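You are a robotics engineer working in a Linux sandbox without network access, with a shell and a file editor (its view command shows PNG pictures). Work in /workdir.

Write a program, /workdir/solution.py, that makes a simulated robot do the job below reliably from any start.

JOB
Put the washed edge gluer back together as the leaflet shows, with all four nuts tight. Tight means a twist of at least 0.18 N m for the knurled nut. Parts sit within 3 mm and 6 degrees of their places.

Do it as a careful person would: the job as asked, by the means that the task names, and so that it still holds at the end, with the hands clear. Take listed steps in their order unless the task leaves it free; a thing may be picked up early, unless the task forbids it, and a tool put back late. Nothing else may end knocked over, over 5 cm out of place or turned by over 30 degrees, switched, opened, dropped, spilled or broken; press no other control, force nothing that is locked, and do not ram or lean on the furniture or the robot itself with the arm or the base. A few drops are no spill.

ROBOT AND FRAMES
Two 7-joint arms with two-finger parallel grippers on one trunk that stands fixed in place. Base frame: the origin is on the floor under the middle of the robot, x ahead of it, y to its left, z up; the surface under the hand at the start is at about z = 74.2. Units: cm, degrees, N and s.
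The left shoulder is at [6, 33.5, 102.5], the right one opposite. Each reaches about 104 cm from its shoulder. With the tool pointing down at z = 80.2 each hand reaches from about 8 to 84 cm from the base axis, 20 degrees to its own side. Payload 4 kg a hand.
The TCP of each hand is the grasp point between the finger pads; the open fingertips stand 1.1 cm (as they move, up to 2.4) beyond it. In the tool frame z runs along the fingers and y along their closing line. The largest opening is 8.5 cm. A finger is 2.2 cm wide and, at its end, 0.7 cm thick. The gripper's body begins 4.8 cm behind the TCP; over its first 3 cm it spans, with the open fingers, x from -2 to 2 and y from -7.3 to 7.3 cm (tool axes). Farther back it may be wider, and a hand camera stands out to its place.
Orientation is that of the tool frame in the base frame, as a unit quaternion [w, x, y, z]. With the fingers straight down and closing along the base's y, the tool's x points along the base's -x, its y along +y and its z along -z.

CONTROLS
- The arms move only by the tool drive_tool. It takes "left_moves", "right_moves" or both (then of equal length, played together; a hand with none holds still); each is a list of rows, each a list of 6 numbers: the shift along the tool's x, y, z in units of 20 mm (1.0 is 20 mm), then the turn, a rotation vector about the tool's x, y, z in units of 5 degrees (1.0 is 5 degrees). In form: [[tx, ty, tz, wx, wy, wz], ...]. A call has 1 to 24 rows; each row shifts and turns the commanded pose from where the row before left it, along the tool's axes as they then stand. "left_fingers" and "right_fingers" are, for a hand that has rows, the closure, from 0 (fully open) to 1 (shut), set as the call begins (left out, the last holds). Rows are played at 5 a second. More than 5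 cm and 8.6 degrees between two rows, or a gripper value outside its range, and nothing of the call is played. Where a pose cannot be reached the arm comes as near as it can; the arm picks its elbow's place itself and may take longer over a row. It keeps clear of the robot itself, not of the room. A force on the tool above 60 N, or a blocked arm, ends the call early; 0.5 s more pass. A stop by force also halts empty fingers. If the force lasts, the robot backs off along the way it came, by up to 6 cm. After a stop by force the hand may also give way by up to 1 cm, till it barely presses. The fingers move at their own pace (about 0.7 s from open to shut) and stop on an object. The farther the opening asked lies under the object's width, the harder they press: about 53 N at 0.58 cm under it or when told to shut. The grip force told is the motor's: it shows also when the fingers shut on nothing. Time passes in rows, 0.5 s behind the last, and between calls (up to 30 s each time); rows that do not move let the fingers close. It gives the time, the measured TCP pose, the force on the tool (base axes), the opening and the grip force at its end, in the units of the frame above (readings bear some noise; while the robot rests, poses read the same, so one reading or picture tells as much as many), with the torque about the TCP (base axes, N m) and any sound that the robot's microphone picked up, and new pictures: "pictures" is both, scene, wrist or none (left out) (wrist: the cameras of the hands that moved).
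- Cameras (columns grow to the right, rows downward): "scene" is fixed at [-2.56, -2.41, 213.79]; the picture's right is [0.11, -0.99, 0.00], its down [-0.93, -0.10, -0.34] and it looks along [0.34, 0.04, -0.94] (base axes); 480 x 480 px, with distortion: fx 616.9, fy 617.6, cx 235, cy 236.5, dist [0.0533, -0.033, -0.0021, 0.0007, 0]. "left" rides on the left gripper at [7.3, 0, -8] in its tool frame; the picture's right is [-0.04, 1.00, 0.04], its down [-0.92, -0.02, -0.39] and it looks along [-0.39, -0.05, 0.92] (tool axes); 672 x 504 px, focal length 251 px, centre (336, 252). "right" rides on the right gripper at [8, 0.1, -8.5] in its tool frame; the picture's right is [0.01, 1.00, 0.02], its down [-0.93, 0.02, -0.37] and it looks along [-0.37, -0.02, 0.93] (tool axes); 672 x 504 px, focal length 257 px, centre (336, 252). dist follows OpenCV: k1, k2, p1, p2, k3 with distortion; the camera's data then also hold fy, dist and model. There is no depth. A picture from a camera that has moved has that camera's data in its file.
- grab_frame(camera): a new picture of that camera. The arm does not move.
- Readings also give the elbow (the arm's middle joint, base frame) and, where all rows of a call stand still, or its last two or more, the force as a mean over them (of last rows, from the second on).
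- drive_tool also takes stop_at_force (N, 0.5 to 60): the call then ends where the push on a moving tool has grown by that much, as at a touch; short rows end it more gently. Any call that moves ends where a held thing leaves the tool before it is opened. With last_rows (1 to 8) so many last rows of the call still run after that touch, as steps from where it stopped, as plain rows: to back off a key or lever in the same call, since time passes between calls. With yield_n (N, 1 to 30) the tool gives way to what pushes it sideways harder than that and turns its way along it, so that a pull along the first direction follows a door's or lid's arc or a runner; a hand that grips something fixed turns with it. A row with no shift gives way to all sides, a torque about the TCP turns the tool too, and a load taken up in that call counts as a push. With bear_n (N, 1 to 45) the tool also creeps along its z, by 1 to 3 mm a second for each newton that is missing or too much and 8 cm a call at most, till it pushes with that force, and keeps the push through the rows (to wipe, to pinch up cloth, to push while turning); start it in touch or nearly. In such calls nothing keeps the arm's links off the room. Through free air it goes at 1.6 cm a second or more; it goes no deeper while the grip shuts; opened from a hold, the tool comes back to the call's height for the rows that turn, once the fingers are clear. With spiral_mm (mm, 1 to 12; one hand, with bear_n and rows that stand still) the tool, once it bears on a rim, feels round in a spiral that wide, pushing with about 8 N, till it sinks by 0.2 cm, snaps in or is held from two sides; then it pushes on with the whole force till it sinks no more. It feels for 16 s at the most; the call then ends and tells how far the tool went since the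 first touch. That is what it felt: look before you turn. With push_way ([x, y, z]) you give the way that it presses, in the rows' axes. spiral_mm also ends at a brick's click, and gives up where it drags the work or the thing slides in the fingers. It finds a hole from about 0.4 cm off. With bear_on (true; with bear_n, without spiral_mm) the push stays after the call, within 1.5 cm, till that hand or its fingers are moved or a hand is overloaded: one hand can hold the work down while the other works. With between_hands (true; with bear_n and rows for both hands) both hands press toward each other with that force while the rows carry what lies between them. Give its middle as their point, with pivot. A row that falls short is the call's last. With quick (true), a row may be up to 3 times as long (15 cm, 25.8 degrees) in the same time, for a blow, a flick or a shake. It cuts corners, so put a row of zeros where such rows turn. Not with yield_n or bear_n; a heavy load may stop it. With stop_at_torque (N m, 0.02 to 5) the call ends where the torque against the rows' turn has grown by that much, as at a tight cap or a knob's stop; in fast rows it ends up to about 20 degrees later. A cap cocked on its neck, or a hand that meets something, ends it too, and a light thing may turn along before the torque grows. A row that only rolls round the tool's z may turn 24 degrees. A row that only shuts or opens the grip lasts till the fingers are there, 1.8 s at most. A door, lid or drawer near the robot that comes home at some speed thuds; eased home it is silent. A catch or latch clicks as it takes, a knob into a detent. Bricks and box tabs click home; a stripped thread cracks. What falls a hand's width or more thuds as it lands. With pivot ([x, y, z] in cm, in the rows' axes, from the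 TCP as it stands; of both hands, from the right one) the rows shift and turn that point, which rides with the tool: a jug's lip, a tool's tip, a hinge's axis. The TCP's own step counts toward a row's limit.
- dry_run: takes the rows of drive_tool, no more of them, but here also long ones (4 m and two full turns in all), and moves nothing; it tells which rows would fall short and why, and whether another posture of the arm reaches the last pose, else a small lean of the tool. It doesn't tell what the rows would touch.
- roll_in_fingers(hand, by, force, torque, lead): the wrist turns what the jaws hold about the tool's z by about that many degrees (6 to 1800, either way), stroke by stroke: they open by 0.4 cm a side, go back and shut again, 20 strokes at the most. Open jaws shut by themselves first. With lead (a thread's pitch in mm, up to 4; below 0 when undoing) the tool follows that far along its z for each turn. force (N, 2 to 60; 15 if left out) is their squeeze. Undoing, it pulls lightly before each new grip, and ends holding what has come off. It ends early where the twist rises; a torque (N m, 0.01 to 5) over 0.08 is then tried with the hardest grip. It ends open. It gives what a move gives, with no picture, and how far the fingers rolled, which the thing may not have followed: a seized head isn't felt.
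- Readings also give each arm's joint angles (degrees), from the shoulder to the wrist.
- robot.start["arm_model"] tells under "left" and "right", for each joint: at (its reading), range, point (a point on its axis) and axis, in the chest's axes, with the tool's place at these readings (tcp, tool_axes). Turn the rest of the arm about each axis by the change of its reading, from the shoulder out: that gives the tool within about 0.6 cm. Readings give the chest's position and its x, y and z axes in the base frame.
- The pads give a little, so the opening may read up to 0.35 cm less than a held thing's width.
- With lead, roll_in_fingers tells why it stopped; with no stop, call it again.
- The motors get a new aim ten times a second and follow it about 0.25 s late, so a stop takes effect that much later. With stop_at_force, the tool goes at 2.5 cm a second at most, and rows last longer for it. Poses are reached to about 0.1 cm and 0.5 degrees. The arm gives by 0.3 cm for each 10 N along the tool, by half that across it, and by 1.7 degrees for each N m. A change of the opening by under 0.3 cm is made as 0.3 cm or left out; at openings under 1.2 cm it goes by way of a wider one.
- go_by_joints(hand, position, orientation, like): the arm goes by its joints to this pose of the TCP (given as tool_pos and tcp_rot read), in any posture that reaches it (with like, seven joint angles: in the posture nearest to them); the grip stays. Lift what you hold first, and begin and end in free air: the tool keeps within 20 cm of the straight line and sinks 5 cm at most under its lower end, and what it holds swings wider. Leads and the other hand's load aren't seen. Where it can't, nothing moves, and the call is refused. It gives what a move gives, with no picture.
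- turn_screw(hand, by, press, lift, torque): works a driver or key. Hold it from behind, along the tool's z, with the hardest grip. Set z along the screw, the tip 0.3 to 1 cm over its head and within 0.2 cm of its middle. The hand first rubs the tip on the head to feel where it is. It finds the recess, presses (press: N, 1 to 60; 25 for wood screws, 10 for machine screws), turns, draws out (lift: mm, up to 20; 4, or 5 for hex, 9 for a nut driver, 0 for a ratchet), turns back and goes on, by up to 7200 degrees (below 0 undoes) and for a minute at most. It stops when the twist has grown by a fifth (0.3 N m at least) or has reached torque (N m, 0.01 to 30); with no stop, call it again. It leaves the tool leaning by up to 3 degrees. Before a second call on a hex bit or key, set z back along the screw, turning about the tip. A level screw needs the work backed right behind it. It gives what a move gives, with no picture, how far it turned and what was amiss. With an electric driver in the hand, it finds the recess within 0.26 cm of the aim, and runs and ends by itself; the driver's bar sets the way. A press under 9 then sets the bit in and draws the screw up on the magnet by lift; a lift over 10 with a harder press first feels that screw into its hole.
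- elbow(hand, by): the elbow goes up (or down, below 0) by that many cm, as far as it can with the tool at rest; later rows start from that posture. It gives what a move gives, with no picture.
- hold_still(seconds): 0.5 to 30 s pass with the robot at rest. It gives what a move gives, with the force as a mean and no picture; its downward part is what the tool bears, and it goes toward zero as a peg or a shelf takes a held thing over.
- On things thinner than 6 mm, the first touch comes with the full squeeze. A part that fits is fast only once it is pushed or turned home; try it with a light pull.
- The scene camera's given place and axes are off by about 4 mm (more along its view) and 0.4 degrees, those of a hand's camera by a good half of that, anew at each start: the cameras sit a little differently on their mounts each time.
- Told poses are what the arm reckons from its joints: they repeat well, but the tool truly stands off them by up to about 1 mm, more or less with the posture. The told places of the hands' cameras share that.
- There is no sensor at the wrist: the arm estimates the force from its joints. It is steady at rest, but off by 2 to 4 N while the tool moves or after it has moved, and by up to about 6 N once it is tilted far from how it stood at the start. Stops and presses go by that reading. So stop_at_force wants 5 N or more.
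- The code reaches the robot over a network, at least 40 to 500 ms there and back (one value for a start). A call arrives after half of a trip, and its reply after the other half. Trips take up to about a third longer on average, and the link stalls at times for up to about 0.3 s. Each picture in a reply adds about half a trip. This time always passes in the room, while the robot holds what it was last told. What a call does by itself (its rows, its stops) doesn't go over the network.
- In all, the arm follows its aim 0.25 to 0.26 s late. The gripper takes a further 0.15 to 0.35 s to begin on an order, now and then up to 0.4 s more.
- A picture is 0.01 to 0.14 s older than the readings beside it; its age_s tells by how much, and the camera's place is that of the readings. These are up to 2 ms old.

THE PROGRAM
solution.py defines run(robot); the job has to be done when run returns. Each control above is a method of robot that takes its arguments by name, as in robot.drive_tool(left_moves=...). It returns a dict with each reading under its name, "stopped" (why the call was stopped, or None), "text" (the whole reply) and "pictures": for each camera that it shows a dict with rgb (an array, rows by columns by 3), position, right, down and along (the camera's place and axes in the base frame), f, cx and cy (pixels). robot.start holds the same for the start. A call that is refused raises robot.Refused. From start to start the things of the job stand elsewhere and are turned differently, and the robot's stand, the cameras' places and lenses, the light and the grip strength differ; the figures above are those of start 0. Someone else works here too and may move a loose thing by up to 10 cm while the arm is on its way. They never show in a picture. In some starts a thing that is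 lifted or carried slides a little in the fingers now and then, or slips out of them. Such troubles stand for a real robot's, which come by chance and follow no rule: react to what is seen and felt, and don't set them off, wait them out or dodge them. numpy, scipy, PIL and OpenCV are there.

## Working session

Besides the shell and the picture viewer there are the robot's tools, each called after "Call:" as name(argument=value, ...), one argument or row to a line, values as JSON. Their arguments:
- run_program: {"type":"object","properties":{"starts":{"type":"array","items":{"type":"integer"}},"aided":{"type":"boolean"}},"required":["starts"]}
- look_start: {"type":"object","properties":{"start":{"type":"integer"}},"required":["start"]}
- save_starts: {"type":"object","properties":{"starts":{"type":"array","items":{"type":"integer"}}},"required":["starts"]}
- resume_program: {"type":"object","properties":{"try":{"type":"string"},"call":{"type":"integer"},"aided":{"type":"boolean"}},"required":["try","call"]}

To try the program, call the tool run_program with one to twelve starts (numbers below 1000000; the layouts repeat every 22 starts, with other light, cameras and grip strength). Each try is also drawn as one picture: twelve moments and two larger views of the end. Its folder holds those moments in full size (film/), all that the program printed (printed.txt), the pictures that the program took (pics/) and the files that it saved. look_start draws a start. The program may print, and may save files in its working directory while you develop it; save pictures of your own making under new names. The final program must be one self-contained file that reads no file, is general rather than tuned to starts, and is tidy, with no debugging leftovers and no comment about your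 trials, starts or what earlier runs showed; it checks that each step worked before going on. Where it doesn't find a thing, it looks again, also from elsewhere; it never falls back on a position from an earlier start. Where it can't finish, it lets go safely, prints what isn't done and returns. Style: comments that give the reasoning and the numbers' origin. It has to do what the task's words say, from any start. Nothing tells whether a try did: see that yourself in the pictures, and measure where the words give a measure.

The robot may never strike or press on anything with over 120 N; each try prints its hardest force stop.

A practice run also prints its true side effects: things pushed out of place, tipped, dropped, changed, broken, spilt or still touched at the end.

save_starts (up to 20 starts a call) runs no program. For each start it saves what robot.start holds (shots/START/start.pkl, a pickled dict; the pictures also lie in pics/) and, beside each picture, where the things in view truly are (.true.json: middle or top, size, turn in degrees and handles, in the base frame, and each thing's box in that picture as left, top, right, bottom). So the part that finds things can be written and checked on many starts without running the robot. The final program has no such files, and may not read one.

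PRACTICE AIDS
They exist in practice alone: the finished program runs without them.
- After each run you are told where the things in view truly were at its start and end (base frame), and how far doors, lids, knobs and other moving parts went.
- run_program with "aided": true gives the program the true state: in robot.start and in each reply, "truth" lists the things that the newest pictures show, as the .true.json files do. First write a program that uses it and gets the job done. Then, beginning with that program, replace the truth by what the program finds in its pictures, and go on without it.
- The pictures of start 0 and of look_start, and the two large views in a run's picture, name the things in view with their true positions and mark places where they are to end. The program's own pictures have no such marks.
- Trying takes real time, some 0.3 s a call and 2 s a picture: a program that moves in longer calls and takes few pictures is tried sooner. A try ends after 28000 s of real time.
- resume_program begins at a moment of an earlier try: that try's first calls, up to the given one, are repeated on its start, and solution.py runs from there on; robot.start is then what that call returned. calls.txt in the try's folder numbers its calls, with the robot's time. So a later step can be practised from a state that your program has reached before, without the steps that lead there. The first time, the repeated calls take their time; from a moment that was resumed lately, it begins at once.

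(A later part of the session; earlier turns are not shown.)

```bash
cd /workdir && cat src/10_geom.py src/20_shapes.py src/30_kinds.py
```

```text
import contextlib
import dataclasses
import functools
import itertools

import cv2
import numpy as np
from scipy import ndimage
from scipy.spatial.transform import Rotation

# ----------------------------------------------------------------------------------------------
# Poses: 4 x 4 matrices, lengths in cm, angles in degrees
# ----------------------------------------------------------------------------------------------
X, Y, Z = np.eye(3)


def turn(vector):
    return Rotation.from_rotvec(vector, degrees=True).as_matrix()


def turn_vector(matrix):
    return Rotation.from_matrix(matrix).as_rotvec(degrees=True)


def pose(position=(0, 0, 0), rotation=np.eye(3)):
    matrix = np.eye(4)
    matrix[:3, :3], matrix[:3, 3] = rotation, position
    return matrix


def spun(vector):
    return pose(rotation=turn(vector))


def inverse(matrix):
    return pose(-matrix[:3, :3].T @ matrix[:3, 3], matrix[:3, :3].T)


def apply(matrix, points):
    return np.asarray(points, float) @ matrix[:3, :3].T + matrix[:3, 3]


def raised(matrix, height):
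    return pose(height * Z) @ matrix


def backed(tool, distance):
    return tool @ pose(-distance * Z)


def unit(vectors):
    return vectors / np.maximum(np.linalg.norm(vectors, axis=-1, keepdims=True), 1e-9)


def wrap(angle):
    return (angle + 180) % 360 - 180


def heading(vector):
    return np.degrees(np.arctan2(vector[1], vector[0]))


def angle_between(a, b):
    return np.degrees(np.arccos(np.clip(unit(a) @ unit(b), -1, 1)))


def turn_between(a, b):
    return unit(np.cross(a, b)) * angle_between(a, b)


def between(start, goal, count):
    """Poses at even steps along the straight way; the last one is the goal."""
    step = inverse(start) @ goal
    return [start @ pose(share * step[:3, 3], turn(share * turn_vector(step[:3, :3])))
            for share in np.arange(1, count + 1) / count]


def gap(a, b):
    """Distance and angle between two poses."""
    return np.linalg.norm(a[:3, 3] - b[:3, 3]), np.linalg.norm(turn_vector(a[:3, :3].T @ b[:3, :3]))


# ----------------------------------------------------------------------------------------------
# Shapes. The gluer's measures were triangulated from hand-camera pictures and are given for a
# base plate of 17 x 21 cm; all parts share one scale factor, which is measured on the frame.
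# ----------------------------------------------------------------------------------------------
class Shape:
    """A thing as boxes and rods, which hide and collide, and as points along its sharp edges."""

    def __init__(self, scale=1.0, step=0.16):
        self.scale, self.step = scale, step
        self.boxes, self.rods, self.paints = [], [], []
        self.points, self.tangents = np.zeros((0, 3)), np.zeros((0, 3))

    def _add(self, points, tangents):
        self.points = np.vstack([self.points, points * self.scale])
        self.tangents = np.vstack([self.tangents, np.broadcast_to(tangents, points.shape)])

    def _along(self, length, least=1):
        count = max(least, int(length / self.step))
        return (np.arange(count)[:, None] + 0.5) / count

    def line(self, start, end):
        way = np.subtract(end, start, dtype=float)
        self._add(start + way * self._along(np.linalg.norm(way)), unit(way))
        return self

    def ring(self, axis, centre, radius, arc=(0, 360)):
        start, end = np.radians(arc)
        angle = start + (end - start) * self._along((end - start) * radius, 16)
        u, v = np.eye(3)[(axis + 1) % 3], np.eye(3)[(axis + 2) % 3]
        self._add(centre + radius * (np.cos(angle) * u + np.sin(angle) * v), np.cos(angle) * v - np.sin(angle) * u)
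        return self

    def box(self, xs, ys, zs, edges=True):
        spans = np.sort([xs, ys, zs]).astype(float)
        self.boxes.append(spans.T * self.scale)
        for axis in range(3 * edges):
            for a, b in itertools.product(spans[(axis + 1) % 3], spans[(axis + 2) % 3]):
                self.line(*(np.roll([end, a, b], axis) for end in spans[axis]))
        return self

    def rod(self, axis, centre, radius, span, rims=(0, 1)):
        self.rods.append((axis, np.multiply(centre, self.scale), radius * self.scale, np.multiply(span, self.scale)))
        for end in rims:
            self.ring(axis, centre + np.eye(3)[axis] * span[end], radius)
        return self

    def groove(self, xs, z, arc, radius=0.56):
        """A half-round seat for a roller's shaft, across a face at height z."""
        x, y, height = (self.points / self.scale).T
        keep = (x < min(xs) - 0.01) | (x > max(xs) + 0.01) | (np.hypot(y, height - z) > radius)
        self.points, self.tangents = self.points[keep], self.tangents[keep]
        for x, y in zip(xs, (-radius, radius)):
            self.ring(0, (x, 0, z), radius, arc).line((xs[0], y, z), (xs[1], y, z))
        return self

    def paint(self, colour, xs, ys, zs):
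        """Marks a block inside the thing whose picture must have this colour."""
        self.paints.append((colour, np.transpose([xs, ys, zs]) * self.scale))
        return self

    def outline(self, eye):
        """The edge points that can be seen from eye, with their directions."""
        points, tangents = [self.points], [self.tangents]
        for axis, centre, radius, span in self.rods:
            way = np.eye(3)[axis]
            out = (eye - centre) * (1 - way)
            cosine = min(radius / max(np.linalg.norm(out), 1e-6), 1.0)
            along = span[0] + (span[1] - span[0]) * self._along(span[1] - span[0])
            for side in (-1, 1):
                limb = cosine * unit(out) + side * np.sqrt(1 - cosine ** 2) * np.cross(way, unit(out))
                points.append(centre + radius * limb + along * way)
                tangents.append(np.broadcast_to(way, points[-1].shape))
        points, tangents = np.vstack(points), np.vstack(tangents)
        seen = ~self.hides(points, eye, -0.02)
        return points[seen], tangents[seen]

    def hides(self, points, eye, margin):
        """Which points have the shape, grown by margin, between them and eye."""
        ray = eye - points
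        ray[np.abs(ray) < 1e-9] = 1e-9
        hidden = np.zeros(len(points), bool)
        for low, high in self.boxes:
            a, b = (low - margin - points) / ray, (high + margin - points) / ray
            hidden |= np.minimum(a, b).max(1).clip(0) < np.maximum(a, b).min(1).clip(None, 1)
        for axis, centre, radius, span in self.rods:
            start, way = np.delete(points - centre, axis, 1), np.delete(ray, axis, 1)
            square, half = (way ** 2).sum(1), (start * way).sum(1)
            root = np.sqrt((half ** 2 - square * ((start ** 2).sum(1) - (radius + margin) ** 2)).clip(0))
            ends = (span + [-margin, margin] - points[:, [axis]]) / ray[:, [axis]]
            hidden |= (np.maximum((-half - root) / square, ends.min(1)).clip(0)
                       < np.minimum((root - half) / square, ends.max(1)).clip(None, 1))
        return hidden

    def distance(self, points):
        """About how far each point lies outside the shape; below 0 inside."""
        found = [np.maximum(low - points, points - high).max(1) for low, high in self.boxes]
        for axis, centre, radius, span in self.rods:
            across = np.linalg.norm(np.delete(points - centre, axis, 1), axis=1) - radius
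            found.append(np.max([across, span[0] - points[:, axis], points[:, axis] - span[1]], axis=0))
        return np.min(found, axis=0)


def both(half):
    return -half, half


def lattice(low, high, step):
    axes = [np.linspace(a, b, int(np.ceil((b - a) / step)) + 1) for a, b in zip(low, high)]
    return np.stack(np.meshgrid(*axes, indexing="ij"), -1).reshape(-1, len(axes))


def finger_tip(width):
    """How far the fingertips stand beyond the TCP: they swing on 5.75 cm links, from 1.1 cm when open."""
    return np.sqrt(5.75 ** 2 - (width / 2 - 0.55) ** 2) - 3.3


@functools.lru_cache(None)
def gripper_shape(width, with_camera=False):
    shape, half, tip = Shape(step=0.35), width / 2, finger_tip(width)
    for side in (-1, 1):
        # Pad, finger, knuckle and links as (half breadth, inner y, outer y, z from, z to).
        for x, inner, outer, low, high in ((1.1, half, half + 0.72, tip - 3.75, tip),
                                           (0.8, half, half + 1.35, tip - 4.2, tip - 0.55),
                                           (1.4, half, half + 3.1, tip - 6.0, tip - 4.1),
                                           (2.0, 0.5, half + 3.7, -7.0, tip - 6.0)):
            shape.box(both(x), (side * inner, side * outer), (low, high))
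    shape.box(both(2.0), both(max(6.4, half + 3)), (-9.5, -6.0))
    if with_camera:
        shape.box((-5.3, 4.6), both(4.6), (-20, -8.2)).box((4.6, 10.2), both(2.0), (-20, -6.8))
        shape.rod(2, 0 * Z, 7.5, (-38, -22))
    return shape


def pads_shape(width):
    """The edges of the open finger pads that the hand's own camera sees."""
    shape = Shape(step=0.1)
    for side in (-1, 1):
        inner, outer = side * (width / 2 + 0.01), side * (width / 2 + 0.74)
        shape.line((1.02, outer, -2.4), (1.02, outer, 0.7)).line((-1.08, inner, -2), (-1.08, inner, 0.7))
        shape.line((-0.7, inner, 1.1), (0.7, inner, 1.1))
        shape.line((1.02, inner + side * 0.2, -2.57), (1.02, outer - side * 0.1, -2.57))
    return shape


# The frame's axes: x along the rollers toward the handwheel, y from the feed table to the
# delivery table, z up from the bench.
PLATE_TOP, CHEEK_TOP, PEDESTAL_TOP, POCKET_FLOOR, STUD_TOP = 1.33, 5.05, 6.31, 4.54, 10.86
STUD_X, STUD_Y, PIN_X, PIN_YS, WIPER_Y = 6.3, 2.6, -1.9, (6.31, 8.81), 3.35
FEED_PIN_TOP, DELIVERY_PIN_TOP = 8.38, 7.11
OVER_ALL = STUD_TOP + 2.5
THREAD_PITCH = 1.25  # mm


@functools.lru_cache(2)
def frame_shape(scale):
    shape = Shape(scale, 0.25).box(both(8.5), both(10.5), (0, PLATE_TOP))
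    for side, pin_top in ((-1, FEED_PIN_TOP), (1, DELIVERY_PIN_TOP)):
        cheek, pocket = (side * 5.52, side * 7.08), (side * 4.23, side * 5.0)
        shape.box(cheek, both(3.48), (PLATE_TOP, CHEEK_TOP)).groove(cheek, CHEEK_TOP, (180, 360))
        for end in (-1, 1):
            stud = np.array([side * STUD_X, end * STUD_Y, 0])
            shape.rod(2, stud, 0.28, (CHEEK_TOP, STUD_TOP - 0.15), rims=[0])
            shape.ring(2, stud + STUD_TOP * Z, 0.2).ring(2, stud + 9.82 * Z, 0.29)
            shape.box((side * 2.31, side * 3.3), (end * 2.97, end * 3.5), (PLATE_TOP, 1.9))
        shape.box((side * 3.87, side * 4.42), both(1.2), (PLATE_TOP, 1.9))
        # The wiper's pocket: a post, the two prongs of its fork and an end stop.
        shape.box(pocket, (2.3, 4.4), (PLATE_TOP, POCKET_FLOOR), edges=False)
        shape.box(pocket, (2.3, 2.57), (PLATE_TOP, 5.46)).box(pocket, (4.13, 4.4), (PLATE_TOP, 5.46))
        shape.box((side * 5.11, side * 5.43), (3.65, 4.4), (PLATE_TOP, 5.46))
        shape.box((side * 1.94, -side * 2.44), (side * 5.57, side * 9.57), (PLATE_TOP, PEDESTAL_TOP))
        for y in PIN_YS:
            pin = np.array([PIN_X, side * y, 0])
            shape.rod(2, pin, 0.22, (PEDESTAL_TOP, pin_top - 0.1), rims=[0]).ring(2, pin + pin_top * Z, 0.12)
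    return shape.paint("green", both(8.5), both(10.5), (1, PLATE_TOP))


def cradle_shape(scale):
    """The wooden rest on which, or in which, the rollers may lie."""
    shape = Shape(scale, 0.25).box(both(6.2), both(5.2), (-1.76, -1.26))
    for side in (-1, 1):
        shape.box(both(6.2), (side * 3.92, side * 4.72), (-1.26, 1.76))
    return shape.paint("wood", both(6.2), both(4.9), both(1.5))


def drilled_bar(scale, size, holes, radius, colour):
    half = np.divide(size, 2)
    shape = Shape(scale).box(*map(both, half)).paint(colour, *map(both, half))
    for (x, y), z in itertools.product(holes, both(half[2])):
        shape.ring(2, (x, y, z), radius)
    return shape


def pan_shape(scale):
    shape = Shape(scale).box(both(3.6), both(2.7), (-1.5, -1.3), edges=False)
    for side in (-1, 1):
        shape.box((side * 3.5, side * 3.8), both(2.7), (-1.5, 1.43), edges=False)
        shape.box(both(3.6), (side * 2.6, side * 2.9), (-1.5, 1.43), edges=False)
        # Only the straight stretches of rim and foot: the corners are round.
        for x, y, z in ((3.81, 2.91, 1.43), (3.5, 2.6, 1.43), (3.8, 2.9, -1.37)):
            shape.line((side * x, -2.4, z), (side * x, 2.4, z)).line((-3.3, side * y, z), (3.3, side * y, z))
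    return shape.paint("grey", both(3.75), both(2.85), both(1.5))


def roller_shape(scale, radius, colour):
    centre = np.zeros(3)
    shape = Shape(scale).rod(0, centre, radius, both(2.96)).rod(0, centre, 0.45, both(7.5))
    for side in (-1, 1):
        shape.rod(0, centre, 0.7, np.sort([side * 5.12, side * 5.28]))
    return shape.paint(colour, both(2.8), both(0.95 * radius), both(0.3 * radius))


# ----------------------------------------------------------------------------------------------
# The parts, in the leaflet's order
# ----------------------------------------------------------------------------------------------
@dataclasses.dataclass(eq=False)
class Kind:
    """One sort of part. Its origin is its body's middle; seated, its axes are the frame's."""

    name: str
    shape: Shape
    size: np.ndarray  # of the body that the fingers take
    seats: np.ndarray  # where the origin belongs, one row for each part of this sort
    grips: list  # (axis that the fingers close along, point for the fingertips) that fit at the seat
    entry: float  # how far above its seat the part first meets the gluer
    same: list  # the turns that leave it as it was
    round_axis: int = None  # any turn about this axis leaves it as it was, too

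    @property
    def rolls(self):
        return self.round_axis == 0

    @property
    def screws(self):
        return self.round_axis == 2

    def free(self, spread):
        """The spread of a fit in the part's own axes, without the turn that cannot be seen."""
        return [0 if index - 3 == self.round_axis else value for index, value in enumerate(spread)]

    def contains(self, where, point):
        return (np.abs(apply(inverse(where), point)) < self.size / 2 + 0.3).all()

    def symmetries(self):
        spins = [0 * Z] if self.round_axis is None else np.outer(range(0, 360, 15), np.eye(3)[self.round_axis])
        return np.array([same @ spun(spin) for same in self.same for spin in spins])

    def ways(self, where):
        """All poses in which the part takes up the same space as in this one."""
        return where @ self.symmetries

    def look_alikes(self):
        """The turns that leave its outline nearly as it was."""
        turns = Rotation.create_group("O").as_rotvec(degrees=True)
        return [vector for vector in turns if np.abs(np.abs(turn(vector)) @ self.size - self.size).max() < 0.7]

    @property
    def hover(self):
        """How far above its seat the part is well clear of the whole gluer."""
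        return OVER_ALL * self.shape.scale - self.seats[0, 2] + self.size[2] / 2

    def rests(self):
        """Its poses on a surface at height 0: upright, then on each other face that makes a difference."""
        rests, faces = [], []
        for vector in [0 * X] if self.rolls else [0 * X, 180 * X, 90 * X, -90 * X, 90 * Y, -90 * Y]:
            up = turn(vector)[2]
            if not any(np.allclose(up, face, atol=0.01) for face in faces):
                rests.append(pose(np.abs(up) @ self.size / 2 * Z, turn(vector)))
                faces += [way[2, :3] for way in self.ways(rests[-1])]
        return rests

    def holds(self, leans):
        """(tool pose in the part's axes, width) for each grip, camera side and lean."""
        holds = []
        for (axis, point), side, lean in itertools.product(self.grips, (0, 180), leans):
            # The 2.2 cm wide fingertip's lower corner stays at the grip's depth.
            tip = tool_down(point + 1.1 * abs(np.sin(np.radians(lean))) * Z, side + 90 * (1 - axis), lean)
            holds.append((tip @ pose(-finger_tip(self.size[axis]) * Z), self.size[axis]))
        return holds

    def all_round_holds(self):
        """The same from all sides, for a part that is only to be moved or turned over."""
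        holds = []
        for axis, angle, side in itertools.product(np.flatnonzero(self.size < WIDEST), range(0, 360, 18), (1, -1)):
            closing = side * np.eye(3)[axis]
            along = (turn(angle * closing) @ np.roll(closing, 1)).round(9)
            across = np.cross(closing, along)
            # The fingertip goes up to 1 cm past the middle, but its corners stay 1.5 mm short of the far faces.
            # From a nut's collar side they have to overhang, or the round rim is squeezed out.
            room = self.size / 2 - 0.15 + 0.45 * (X + Y) * (self.screws and along[2] > 0)
            tip = np.sign(along) * np.minimum(room - 1.1 * np.abs(across), np.abs(along))
            spare = (self.size / 2 - 1.2) @ (np.abs(across) == 1)
            for shift in (0, -spare, spare) if spare > 1 else [0]:
                # The wiper's lip has to be either well between the pads or well clear of them.
                for back in (0, 0.5):
                    tips = pose(tip + shift * across - back * along, np.c_[across, closing, along])
                    (low, high), widest = self.span(tips, -0.15), self.span(tips, 0.25)
                    if np.allclose((low, high), widest, atol=0.1):
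                        holds.append((tips @ pose((0, (low + high) / 2, -finger_tip(high - low))), high - low))
        return holds

    def span(self, tips, margin):
        """Where along their closing line the pads, grown by margin, meet the part; tips is the pose of their ends."""
        x, y, z = apply(inverse(tips), self.shape.points).T
        met = [*y[(np.abs(x) < 1.1 + margin) & (z < margin)], *both(np.abs(tips[:3, 1]) @ self.size / 2)]
        return min(met), max(met)

    def turns_from_upright(self, rest):
        """How many quarter turns about the fingers' closing line it takes to stand the part upright."""
        up = np.abs(rest[2, :3]).argmax()
        if up == 2:
            return 0 if rest[2, 2] > 0 else 2
        return 1 if self.size[1 - up] < WIDEST else 2


@dataclasses.dataclass(eq=False)
class Part:
    kind: Kind
    pose: np.ndarray = None  # in the base frame, while it lies loose and its place is known
    seat: np.ndarray = None  # in the frame's axes, once it is fitted
    last_seen: np.ndarray = None  # the pose to look at first for a part that is lost

    def lose(self, last_seen):
        self.pose, self.last_seen = None, last_seen


def make_kinds(scale):
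    def kind(name, shape, size, seats, grips, entry, same=(), round_axis=None):
        return Kind(name, shape, np.multiply(size, scale), np.multiply(seats, scale),
                    [(axis, np.multiply(point, scale)) for axis, point in grips], entry * scale,
                    [np.eye(4)] + [spun(180 * axis) for axis in same], round_axis)

    block, cap, nut, guide = (1.6, 7, 3.67), (1.6, 7, 1.4), (2.6, 2.6, 1.2), (1.4, 4.8, 1.8)
    feed, delivery, wiper = (5.6, 7.6, 0.8), (5.6, 8.4, 0.8), (10, 0.96, 1.6)
    block_top = CHEEK_TOP + block[2]
    cap_top = block_top + cap[2]
    stud_holes, pins = [(0, y) for y in both(STUD_Y)], np.mean(PIN_YS)
    drum_ends = 0, (0, 0, 0.65)  # just above the shaft; for a roller that lies against a wall
    centre, above, below = np.zeros(3), (180, 360), (0, 180)

    glue_roller = roller_shape(scale, 2.2, "grey").rod(0, centre, 0.88, (7.5, 8.1)).rod(0, centre, 2.54, (8.1, 8.94))
    glue_roller.paint("dark", (8.1, 9.0), both(2.3), both(1.0))
    wiper_shape = drilled_bar(scale, wiper, [], 0, "blue").box(both(3.0), (-1.07, -0.48), (-0.8, -0.6))
    block_shape = drilled_bar(scale, block, stud_holes, 0.34, "bronze")
    block_shape.groove(both(0.8), block[2] / 2, above).groove(both(0.8), -block[2] / 2, below)
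    # Black looks half a pixel thinner than it is.
    cap_shape = drilled_bar(scale, np.subtract(cap, 0.04), stud_holes, 0.34, "dark").groove(both(0.78), -0.68, below)
    nut_shape = Shape(scale, 0.1).rod(2, centre, 1.26, (-0.35, 0.54)).rod(2, centre, 0.8, (-0.58, -0.35))
    nut_shape.ring(2, 0.55 * Z, 0.36).ring(2, -0.59 * Z, 0.36).paint("brass", both(1.1), both(1.1), both(0.6))

    return [
        kind("glue pan", pan_shape(scale), (7.6, 5.8, 3), [(0, 0, PLATE_TOP + 1.5)],
             [(1, (x, 0, -0.3)) for x in (0, -1.6, 1.6)], 0.7, [Z]),
        # The fingertips end 0.55 cm under the drum's axis, just short of the pan's rim.
        kind("glue roller", glue_roller, (6, 4.4, 4.4), [(0, 0, CHEEK_TOP)],
             [(1, (x, 0, -0.55)) for x in (0.7, 2.0, -0.8)] + [drum_ends], 1.5, round_axis=0),
        # Its lip lies against the drum, which leaves room for a finger only beyond the drum's ends.
        kind("glue wiper", wiper_shape, wiper, [(0, WIPER_Y, POCKET_FLOOR + 0.8)],
             [(1, (x, 0, 0.2)) for x in both(4.1)], 1.2),
        # Taken by its sides, the fingertips have to stay above the handwheel, 1.1 cm under the block's top.
        kind("bearing block", block_shape, block, [(x, 0, CHEEK_TOP + block[2] / 2) for x in both(STUD_X)],
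             [(1, (0, 0, -0.45)), (0, (0, 0, 0.85))], STUD_TOP - CHEEK_TOP, [X, Y, Z]),
        kind("pressure roller", roller_shape(scale, 1.38, "red"), (6, 2.8, 2.8), [(0, 0, block_top)],
             [(1, (x, 0, -0.85)) for x in (0, -1.8, 1.8)] + [drum_ends], 0.9, [Z], round_axis=0),
        # Taken by its sides, the fingers have to pass beside the shaft that the cap covers.
        kind("bearing cap", cap_shape, cap, [(x, 0, block_top + cap[2] / 2) for x in both(STUD_X)],
             [(1, (0, 0, -0.48)), *((0, (0, y, -0.48)) for y in both(2.1))], STUD_TOP - block_top, [Z]),
        kind("knurled nut", nut_shape, nut, [(x, y, cap_top + 0.6) for x in both(STUD_X) for y in both(STUD_Y)],
             [(1, (0, 0, -0.38))], STUD_TOP - cap_top, round_axis=2),
        # The tables are taken outward of their middles, away from the nuts.
        kind("delivery table", drilled_bar(scale, delivery, [(PIN_X, y - 6.61) for y in PIN_YS], 0.27, "yellow"),
             delivery, [(0, 6.61, PEDESTAL_TOP + 0.4)], [(0, (0, y, -0.24)) for y in (0.5, 2.5)], 1.0),
        kind("feed table", drilled_bar(scale, feed, [(PIN_X, 6.2 - y) for y in PIN_YS], 0.27, "grey"),
             feed, [(0, -6.2, PEDESTAL_TOP + 0.4)], [(0, (0, y, -0.24)) for y in (-0.8, -2.5)], FEED_PIN_TOP - PEDESTAL_TOP),
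        kind("side guide", drilled_bar(scale, guide, [(0, y - pins) for y in PIN_YS], 0.27, "orange"),
             guide, [(PIN_X, -pins, PEDESTAL_TOP + 1.7)], [(axis, (0, 0, -0.6)) for axis in (1, 0)],
             FEED_PIN_TOP - PEDESTAL_TOP - 0.8, [X, Y, Z]),
    ]
```

```bash
cd /workdir && cat src/40_vision.py
```

```text
# ----------------------------------------------------------------------------------------------
# Seeing: colours tell about where a part is, its edges tell exactly where
# ----------------------------------------------------------------------------------------------
# Colours are told relative to the bench's green, which takes out the light's and the camera's
# cast: red and blue are log ratios against green, light is the log of the brightness.
COLOURS = {
    "bench": lambda red, blue, light: (np.abs(red) < 0.05) & (np.abs(blue) < 0.07) & (light > -0.8),
    "green": lambda red, blue, light: (red < -0.06) & (blue < 0.12),
    "grey": lambda red, blue, light: (red > 0.05) & (red < 0.3) & (blue > -0.14) & (light > -0.6),
    "dark": lambda red, blue, light: (red < 0.26) & np.where(light < -0.8, (red > -0.03) & (blue > -0.2),
                                                             (red > 0.055) & (blue > -0.05) & (light < -0.15)),
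    "blue": lambda red, blue, light: (blue > 0.24) & (red < 0.08),
    "red": lambda red, blue, light: (red > 0.6) & (blue > -0.75 * red),
    "orange": lambda red, blue, light: (red > 0.38) & (blue < 0.05),
    "bronze": lambda red, blue, light: (red > 0.16) & (red < 0.85) & (blue < -0.14),
    "wood": lambda red, blue, light: (red > 0.2) & (blue < 0.05),
    "yellow": lambda red, blue, light: (red > 0.06) & (red < 0.6) & (blue < -0.2 - 0.5 * red),
    # Brass glares white where it mirrors a lamp.
    "brass": lambda red, blue, light: (red > 0.05) & (red < 0.6) & ((blue < -0.14) | (light > 0.25)),
}


class Camera:
    """A hand camera: its told place on the tool, the measured correction to that, and the bench's colour."""

    def __init__(self, picture, tool):
        self.mount = inverse(tool) @ told_pose(picture)
        self.correction = np.eye(4)
        self.bench = None


def told_pose(picture):
    return pose(picture["position"], turn(turn_vector(np.c_[picture["right"], picture["down"], picture["along"]])))


class View:
    """One picture of a hand camera."""

    def __init__(self, picture, camera, width):
        self.camera, self.told, self.width = camera, told_pose(picture), width
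        self.tool = self.told @ inverse(camera.mount)
        self.focal, self.centre = picture["f"], np.array([picture["cx"], picture["cy"]]) - 0.5
        self.rgb = np.asarray(picture["rgb"])
        self.size = np.array(self.rgb.shape[1::-1])
        # Brightness and two colour differences; the second parts steel from the bench.
        mix = np.array([[0.3, 0.6, 0.1], [1.5, -1.5, 0], [0, -0.7, 0.7]], np.float32)
        self.channels = cv2.GaussianBlur(self.rgb.astype(np.float32), (0, 0), 0.6) @ mix.T
        self.grain = 1 + np.median(np.linalg.norm(np.diff(self.channels[:260:4], axis=1), axis=2))
        self.masks = {}

    @property
    def pose(self):
        return self.told @ self.camera.correction

    @property
    def eye(self):
        return self.pose[:3, 3]

    def tones(self):
        logs = np.log(cv2.GaussianBlur(self.rgb.astype(np.float32), (0, 0), 0.9) + 4)
        return np.dstack([logs[..., 0] - logs[..., 1], logs[..., 2] - logs[..., 1], logs.mean(2)]).astype(np.float16)

    def edge_field(self):
        """Near each pixel, the way across the edges as a complex number with its angle doubled."""
        slope = sum(way * cv2.Sobel(self.channels, -1, *order, scale=1 / 8) for way, order in ((1, (1, 0)), (1j, (0, 1))))
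        field = (slope ** 2).sum(2) / ((np.abs(slope) ** 2).sum(2) + (1.5 * self.grain) ** 2)
        return ndimage.gaussian_filter(field, 1.3)

    def past_hand(self):
        """Mask of the pixels that the gripper does not cover."""
        pixels = lattice((0, 0), self.size, 4)
        far = apply(self.camera.mount @ self.camera.correction,
                    30 * np.c_[(pixels - self.centre) / self.focal, np.ones(len(pixels))])
        hidden = gripper_shape(round(self.width, 1)).hides(far, apply(inverse(self.tool), self.eye), 0.12)
        clear = ~hidden.reshape(self.size // 4 + 1).T
        return cv2.resize(clear.astype(np.float32), tuple(self.size)) > 0.9

    def mask(self, colour):
        if colour not in self.masks:
            self.masks[colour] = COLOURS[colour](*np.moveaxis(self.tones - self.camera.bench, 2, 0))
        return self.masks[colour]

    def project(self, points):
        local = apply(inverse(self.pose), points)
        return self.centre + self.focal * local[..., :2] / np.maximum(local[..., 2:], 0.1)

    def pixels(self, points):
        """Index of each point's pixel, and whether the point is in the picture, past the gripper."""
        exact = self.project(points)
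        column, row = np.rint(np.clip(exact, 0, self.size - 1)).astype(int).T
        return (row, column), ((exact > 2) & (exact < self.size - 3)).all(1) & self.past_hand[row, column]

    def shows(self, points, others=()):
        """Which points are in the picture and behind none of the others, which are (shape, pose)."""
        shown = self.pixels(points)[1]
        for shape, where in others:
            back = inverse(where)
            shown[shown] = ~shape.hides(apply(back, points[shown]), apply(back, self.eye), 0.04)
        return shown

    def nearest_edges(self, pixels, normals, reach):
        """Along each normal, the offset of the best edge within reach (pixels), and its weight from 0 to 1."""
        offsets = np.arange(-reach - 1, reach + 1.01, 0.5)
        lines = pixels[:, None] + offsets[:, None] * normals[:, None]
        aside = (normals @ [[0, 1], [-1, 0]])[:, None]
        profile = sum(cv2.remap(self.channels, (lines + k * aside).astype(np.float32), None, cv2.INTER_CUBIC,
                                borderMode=cv2.BORDER_REPLICATE) for k in (-1, 0, 1)) / 3
        slope = np.linalg.norm(profile[:, 2:] - profile[:, :-2], axis=2)
        middle, offsets = slope[:, 1:-1], offsets[2:-2]
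        strength = (middle - 1.5 * self.grain).clip(0) * (middle >= slope[:, :-2]) * (middle > slope[:, 2:])
        best = (np.sqrt(strength) * np.exp(-(offsets / reach) ** 2)).argmax(1)
        rows = np.arange(len(best))
        a, b, c = (slope[rows, best + k] for k in range(3))
        peak = offsets[best] + (0.25 * (a - c) / np.minimum(a - 2 * b + c, -1e-6)).clip(-0.5, 0.5)
        return peak, strength[rows, best] / (strength[rows, best] + 2 * self.grain)

    def edges(self, shape, where, reach, others=()):
        """Matches the shape's outline to the picture.

        Gives the edge points, how each one's picture moves for a shift of the point (pixels
        per cm), how far off the edge was found (pixels), and the weight of that find.
        """
        points, tangents = shape.outline(apply(inverse(where), self.eye))
        points, tangents = apply(where, points), tangents @ where[:3, :3].T
        shown = self.shows(points, others)
        points, tangents = points[shown], tangents[shown]
        if not len(points):
            return points, points, np.zeros(0), np.zeros(0)
        return (points, *self.match(points, tangents, reach))

    def hits(self, shape, where, others):
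        """The points of the shape's outline, and whether the picture has an edge at each."""
        points, _, offsets, weights = self.edges(shape, where, 2, others)
        return points, (weights > 0.15) & (np.abs(offsets) < 1.2)

    def match(self, points, tangents, reach):
        pixels, local = self.project(points), apply(inverse(self.pose), points)
        normals = unit(self.project(points + 0.01 * tangents) - pixels) @ [[0, 1], [-1, 0]]
        rates = np.c_[normals, -(normals * local[:, :2]).sum(1) / local[:, 2]] * self.focal / local[:, 2:]
        offsets, weights = self.nearest_edges(pixels, normals, reach)
        # An edge that runs toward the camera crowds its points into a few pixels.
        spread = np.linalg.norm(np.cross(tangents, unit(points - self.eye)), axis=1)
        return rates @ self.pose[:3, :3].T, offsets, weights * spread


def robust_step(jacobian, offsets, weights, reach, spread, so_far):
    """One least-squares step that ignores stray edges; spread is how far each unknown may be off."""
    step, prior = np.zeros(len(spread)), 1 / np.maximum(spread, 1e-5) ** 2
    for _ in range(5):
        weight = weights / (1 + ((offsets - jacobian @ step) / (0.4 * reach)) ** 2) ** 2
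        step = np.linalg.solve(jacobian.T @ (jacobian * weight[:, None]) + np.diag(prior),
                               jacobian.T @ (weight * offsets) - prior * so_far)
    return step


def motion_jacobian(points, rates, axes):
    """Pixels for each cm and degree that the points move along and about the given axes."""
    rates = rates @ axes[:3, :3]
    return np.c_[rates, np.radians(np.cross(apply(inverse(axes), points), rates))]


def moved(axes, motion):
    return axes @ pose(motion[:3], turn(motion[3:6])) @ inverse(axes)


def search(shape, start, views, spread, others=(), axes=None, count=3000):
    """A first guess for fit: the best of many poses scattered within spread of start."""
    axes = pose(start[:3, 3]) if axes is None else axes
    motions = np.random.default_rng(0).uniform(-1, 1, (count, 6)) * spread
    motions[0] = 0
    turns, scores = turn(motions[:, 3:]).transpose(0, 2, 1), np.zeros(count)
    for view in views:
        points, tangents = shape.outline(apply(inverse(start), view.eye))
        chosen = np.flatnonzero(view.shows(apply(start, points), others))[::1 + len(points) // 100]
        pixels, ahead = (view.project(apply(axes, apply(inverse(axes) @ start, these[chosen]) @ turns + motions[:, None, :3]))
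                         for these in (points, points + 0.01 * tangents))
        column, row = np.moveaxis(np.rint(np.clip(pixels, 0, view.size - 1)).astype(int), 2, 0)
        scores += (view.edge_field[row, column] * (unit(ahead - pixels) @ [1j, 1]) ** 2).real.sum(1)
    return moved(axes, motions[scores.argmax()]) @ start


def fit(shape, start, views, spread, reaches=(6, 4, 3, 2, 2), others=(), axes=None):
    """The pose near start at which the shape's edges lie on the pictures' edges.

    spread gives the freedom along and about the axes, by default the base's through the shape's origin.
    """
    axes = pose(start[:3, 3]) if axes is None else axes
    motion = np.zeros(6)
    for reach in reaches:
        found = [view.edges(shape, moved(axes, motion) @ start, reach, others) for view in views]
        points, rates, offsets, weights = map(np.concatenate, zip(*found))
        motion += robust_step(motion_jacobian(points, rates, axes), offsets, weights, reach, spread, motion)
    return moved(axes, motion) @ start


def edge_support(shape, where, views, others=()):
    """The share of the shape's outline that lies on edges."""
    hits = np.concatenate([view.hits(shape, where, others)[1] for view in views])
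    return hits.sum() / (len(hits) + 5)


def evidence(shape, where, views, others, colour=None):
    """How much outline lies on edges, next to the colour if one is given, less how much does not."""
    total = 0
    for view in views:
        points, hits = view.hits(shape, where, others)
        row, column = view.pixels(points)[0]
        if colour:
            hits &= ndimage.maximum_filter(view.mask(colour), 5)[row, column]
        # Counted in cells of 3 pixels, so edges that fall together count once.
        cells = row // 3 + 1j * (column // 3)
        total += len(set(cells[hits])) - 1.5 * len(set(cells) - set(cells[hits]))
    return total


def likeness(shape, where, views, others=()):
    """From 0 to 1: edges on the outline, the right colours within it and other colours around it."""
    inside, outside = [], []
    for view, (colour, (low, high)) in itertools.product(views, shape.paints):
        points = apply(where, lattice(low + 0.2, high - 0.2, 0.6))
        inside.append(view.mask(colour)[view.pixels(points)[0]][view.shows(points, others)])
        points = apply(where, lattice(low - 0.7, high + 0.7, 0.7))
        behind, back = points + 6 * unit(points - view.eye), inverse(where)
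        clear = view.shows(behind, others) & ~shape.hides(apply(back, behind), apply(back, view.eye), 0.3)
        outside.append(view.mask(colour)[view.pixels(points)[0]][clear])
    inside, outside = np.concatenate(inside), np.concatenate(outside)
    contrast = inside.sum() / (len(inside) + 1) - outside.sum() / (len(outside) + 1)
    return np.sqrt(max(contrast, 0) * edge_support(shape, where, views, others))


def calibrate(camera, views, frame, scale):
    """Measures the camera's true mounting, with the frame and the finger pads as targets.

    Gives the frame's pose and scale as this hand sees them.
    """
    spread = np.r_[2, 2, 2, 0.05, 0.05, 5, [0.5] * 3, [0.3] * 3, 0.05]
    for reach in (8, 6, 6, 4, 4, 3, 3, 2, 2, 2):
        shape, rows = frame_shape(scale), []
        for view in views:
            points, rates, offsets, weights = view.edges(shape, frame, reach)
            growth = (rates * (points - frame[:3, 3])).sum(1) / scale
            rows.append((np.c_[motion_jacobian(points, rates, pose(frame[:3, 3])),
                               -motion_jacobian(points, rates, view.pose), growth], offsets, weights))
            pads = pads_shape(view.width)
            points = apply(view.tool, pads.points)
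            # The pads are three times nearer than the bench, so an error moves them farther.
            rates, offsets, weights = view.match(points, pads.tangents @ view.tool[:3, :3].T, 2 * reach - 2)
            rows.append((np.c_[np.zeros((len(points), 6)), -motion_jacobian(points, rates, view.pose),
                               np.zeros(len(points))], offsets, 0.3 * weights))
        step = robust_step(*map(np.concatenate, zip(*rows)), reach, spread, 0)
        frame = moved(pose(frame[:3, 3]), step) @ frame
        camera.correction = camera.correction @ pose(step[6:9], turn(step[9:12]))
        scale += step[12]
    return frame, scale


class Plan:
    """Several pictures laid over one another on level planes, as a map of an area of the bench."""

    CELL = 0.2

    def __init__(self, views, low, high):
        self.views, self.low = views, np.asarray(low, float)
        self.cells = np.rint(np.subtract(high, low) / self.CELL).astype(int) + 1
        self.ground = self.low + self.CELL * np.indices(self.cells).reshape(2, -1).T

    def layer(self, colour, height):
        """For each cell the share of the pictures that show this colour at this height; near ones count more."""
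        points = np.c_[self.ground, np.full(len(self.ground), height)]
        votes, total = 0, 1e-12
        for view in self.views:
            index, shown = view.pixels(points)
            weight = shown / ((points - view.eye) ** 2).sum(1) ** 2
            votes, total = votes + weight * view.mask(colour)[index], total + weight
        return (votes / total).reshape(self.cells).astype(np.float32)

    def matches(self, shape, rest, count):
        """The poses at which the shape's painted blocks, lying as rest and turned level, fit the map best."""
        blocks = []
        for colour, corners in shape.paints:
            low, high = np.sort(apply(rest, corners), axis=0)
            blocks.append((self.layer(colour, (low[2] + high[2]) / 2) ** 2, low[:2], high[:2]))
        half = int(max(np.hypot(*np.maximum(-low, high)) + 1.2 for _, low, high in blocks) / self.CELL)
        around = self.CELL * (np.moveaxis(np.indices((2 * half + 1,) * 2), 0, 2) - half)
        best, best_yaw = np.full(self.cells, -1.0), np.zeros(self.cells)
        for yaw in range(0, 180 * len(blocks), 6):
            local, score = around @ turn(yaw * Z)[:2, :2], 0
            for layer, low, high in blocks:
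                out = np.maximum(low - local, local - high).max(2)
                inside, rim = out < 0, (out > 0.3) & (out < 0.9)
                score += cv2.filter2D(layer, -1, inside / inside.sum() - rim / rim.sum()) / len(blocks)
            best_yaw[score > best] = yaw
            best = np.maximum(best, score)
        peaks = np.argwhere((best == ndimage.maximum_filter(best, 13)) & (best > 0.2))
        peaks = sorted(map(tuple, peaks), key=lambda cell: -best[cell])[:count]
        return [pose([*(self.low + self.CELL * np.array(cell)), 0], turn(best_yaw[cell] * Z)) @ rest
                for cell in peaks]


def tumbled_matches(shape, views, low, high, others, count=10):
    """Poses, any way up within the space from low to high, at which all pictures show the shape's colour."""
    colour, corners = shape.paints[0]
    cell, rng = 0.5, np.random.default_rng(0)
    cells = np.rint(np.subtract(high, low) / cell).astype(int) + 1
    points = low + cell * np.indices(cells).reshape(3, -1).T
    votes = np.array([view.mask(colour)[index] & shown for view in views for index, shown in [view.pixels(points)]])
    likely = np.flatnonzero(votes.sum(0) >= 2)
    for other, where in others:
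        likely = likely[other.distance(apply(inverse(where), points[likely])) > 0]
    shown = np.array([view.shows(points[likely], others) for view in views])
    share = np.zeros(len(points))
    share[likely] = ((votes[:, likely] & shown).sum(0) / (shown.sum(0) + 0.5)) ** 3
    body, chance, found = lattice(corners[0] + 0.2, corners[1] - 0.2, 1.2), share ** 3, []
    while chance.any() and len(found) < 5 * count:
        # Many random poses; the best ones climb on in ever smaller random steps.
        places = points[rng.choice(len(points), (count, 600), p=chance / chance.sum())]
        turns = Rotation.random(count * 600, rng).as_matrix().reshape(count, 600, 3, 3)
        for step in (1, 0.6, 0.3, 0):
            index = np.moveaxis(body @ turns.swapaxes(2, 3) + places[:, :, None] - low, 3, 0) / cell
            top = np.arange(count), ndimage.map_coordinates(share.reshape(cells), index, order=1).mean(2).argmax(1)
            places = places[top][:, None] + rng.normal(0, 0.6 * step, (600, 3))
            turns = turn(rng.normal(0, 20 * step, (600, 3))) @ turns[top][:, None]
        # The next round looks elsewhere, so that a larger thing of the same colour does not get all the guesses.
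        for place, rotation in zip(places[:, 0], turns[:, 0]):
            found.append(pose(place, rotation))
            chance[likely[np.linalg.norm(points[likely] - place, axis=1) < 3]] = 0
    return found


def nearest_views(views, point, count):
    """The pictures that show the surroundings of the point from nearest by."""
    near = point + 2.5 * np.array([X, -X, Y, -Y])
    return sorted(views, key=lambda view: np.linalg.norm(view.eye - point) + 100 * (~view.shows(near)).mean())[:count]


def bench_colour(views, height):
    """The commonest hue of the work area, with its brightness."""
    points = lattice((35, -40, height), (70, 30, height), 0.5)
    tones = np.vstack([view.tones[index][shown] for view in views for index, shown in [view.pixels(points)]], dtype=float)
    colour = np.median(tones, axis=0)
    for limit in (0.1, 0.05, 0.05):
        colour = np.median(tones[np.linalg.norm((tones - colour)[:, :2], axis=1) < limit], axis=0)
    return colour


class Relief:
    """How high things may stand on each square cm of the bench: up to where a picture sees the bench past them."""

    def __init__(self, views, low, high, known):
        self.low, cells = np.asarray(low, float), np.rint(np.subtract(high, low)).astype(int) + 1
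        points = self.low + np.indices(cells).reshape(3, -1).T + 0.5 * Z
        taken = np.ones(len(points), bool)
        for view in views:
            index, shown = view.pixels(points[taken])
            taken[taken] = ~(shown & ndimage.binary_erosion(view.mask("bench"), iterations=2)[index])
        heights = taken.reshape(cells).cumprod(2).sum(2)
        # Known things, given as (shape, pose), are kept clear of by their exact shapes instead.
        for shape, where in known:
            beside = shape.distance(apply(inverse(where), points[::cells[2]] * (X + Y) + where[2, 3] * Z)) < 1.2
            heights[beside.reshape(cells[:2])] = 0
        patches = ndimage.label(ndimage.binary_opening(heights == 0))[0]
        self.bare = patches == 1 + np.bincount(patches.flat, minlength=2)[1:].argmax()
        top = cv2.fillConvexPoly(np.zeros(cells[:2], np.uint8), cv2.convexHull(np.argwhere(self.bare.T)), 1)
        # How far the bench reaches to the right (-1) and to the left (1).
        self.sides = {side: np.median([(side * (self.low[1] + np.flatnonzero(row))).max() for row in top if row.any()])
                      for side in (-1, 1)}
        # Before its near edge there is only the robot, which keeps clear of itself; past the others may be walls.
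        self.walls = (top == 0) & ((top.cumsum(0) > 0) | (top.sum(0) < 0.6 * top.sum(0).max()))
        # Tall things get a berth of 2 cm, and those that outgrow the map count as 30 cm high.
        heights = np.where(heights == cells[2], 30, heights) * ndimage.binary_erosion(top, iterations=2)
        self.heights = np.maximum(heights, ndimage.maximum_filter(heights * (heights > 11), 5))

    def cells(self, points):
        return tuple(np.rint(points - self.low)[:, :2].astype(int).clip(0, np.subtract(self.bare.shape, 1)).T)

    def covers(self, points):
        return points[:, 2] < self.low[2] + self.heights[self.cells(points)]

    def bare_spots(self, radius):
        """Points of the bench, 3 cm apart, with nothing within radius."""
        room = ndimage.distance_transform_edt(self.bare)[::3, ::3]
        return [self.low + [3 * i, 3 * j, 0] for i, j in np.argwhere(room > radius)]
```

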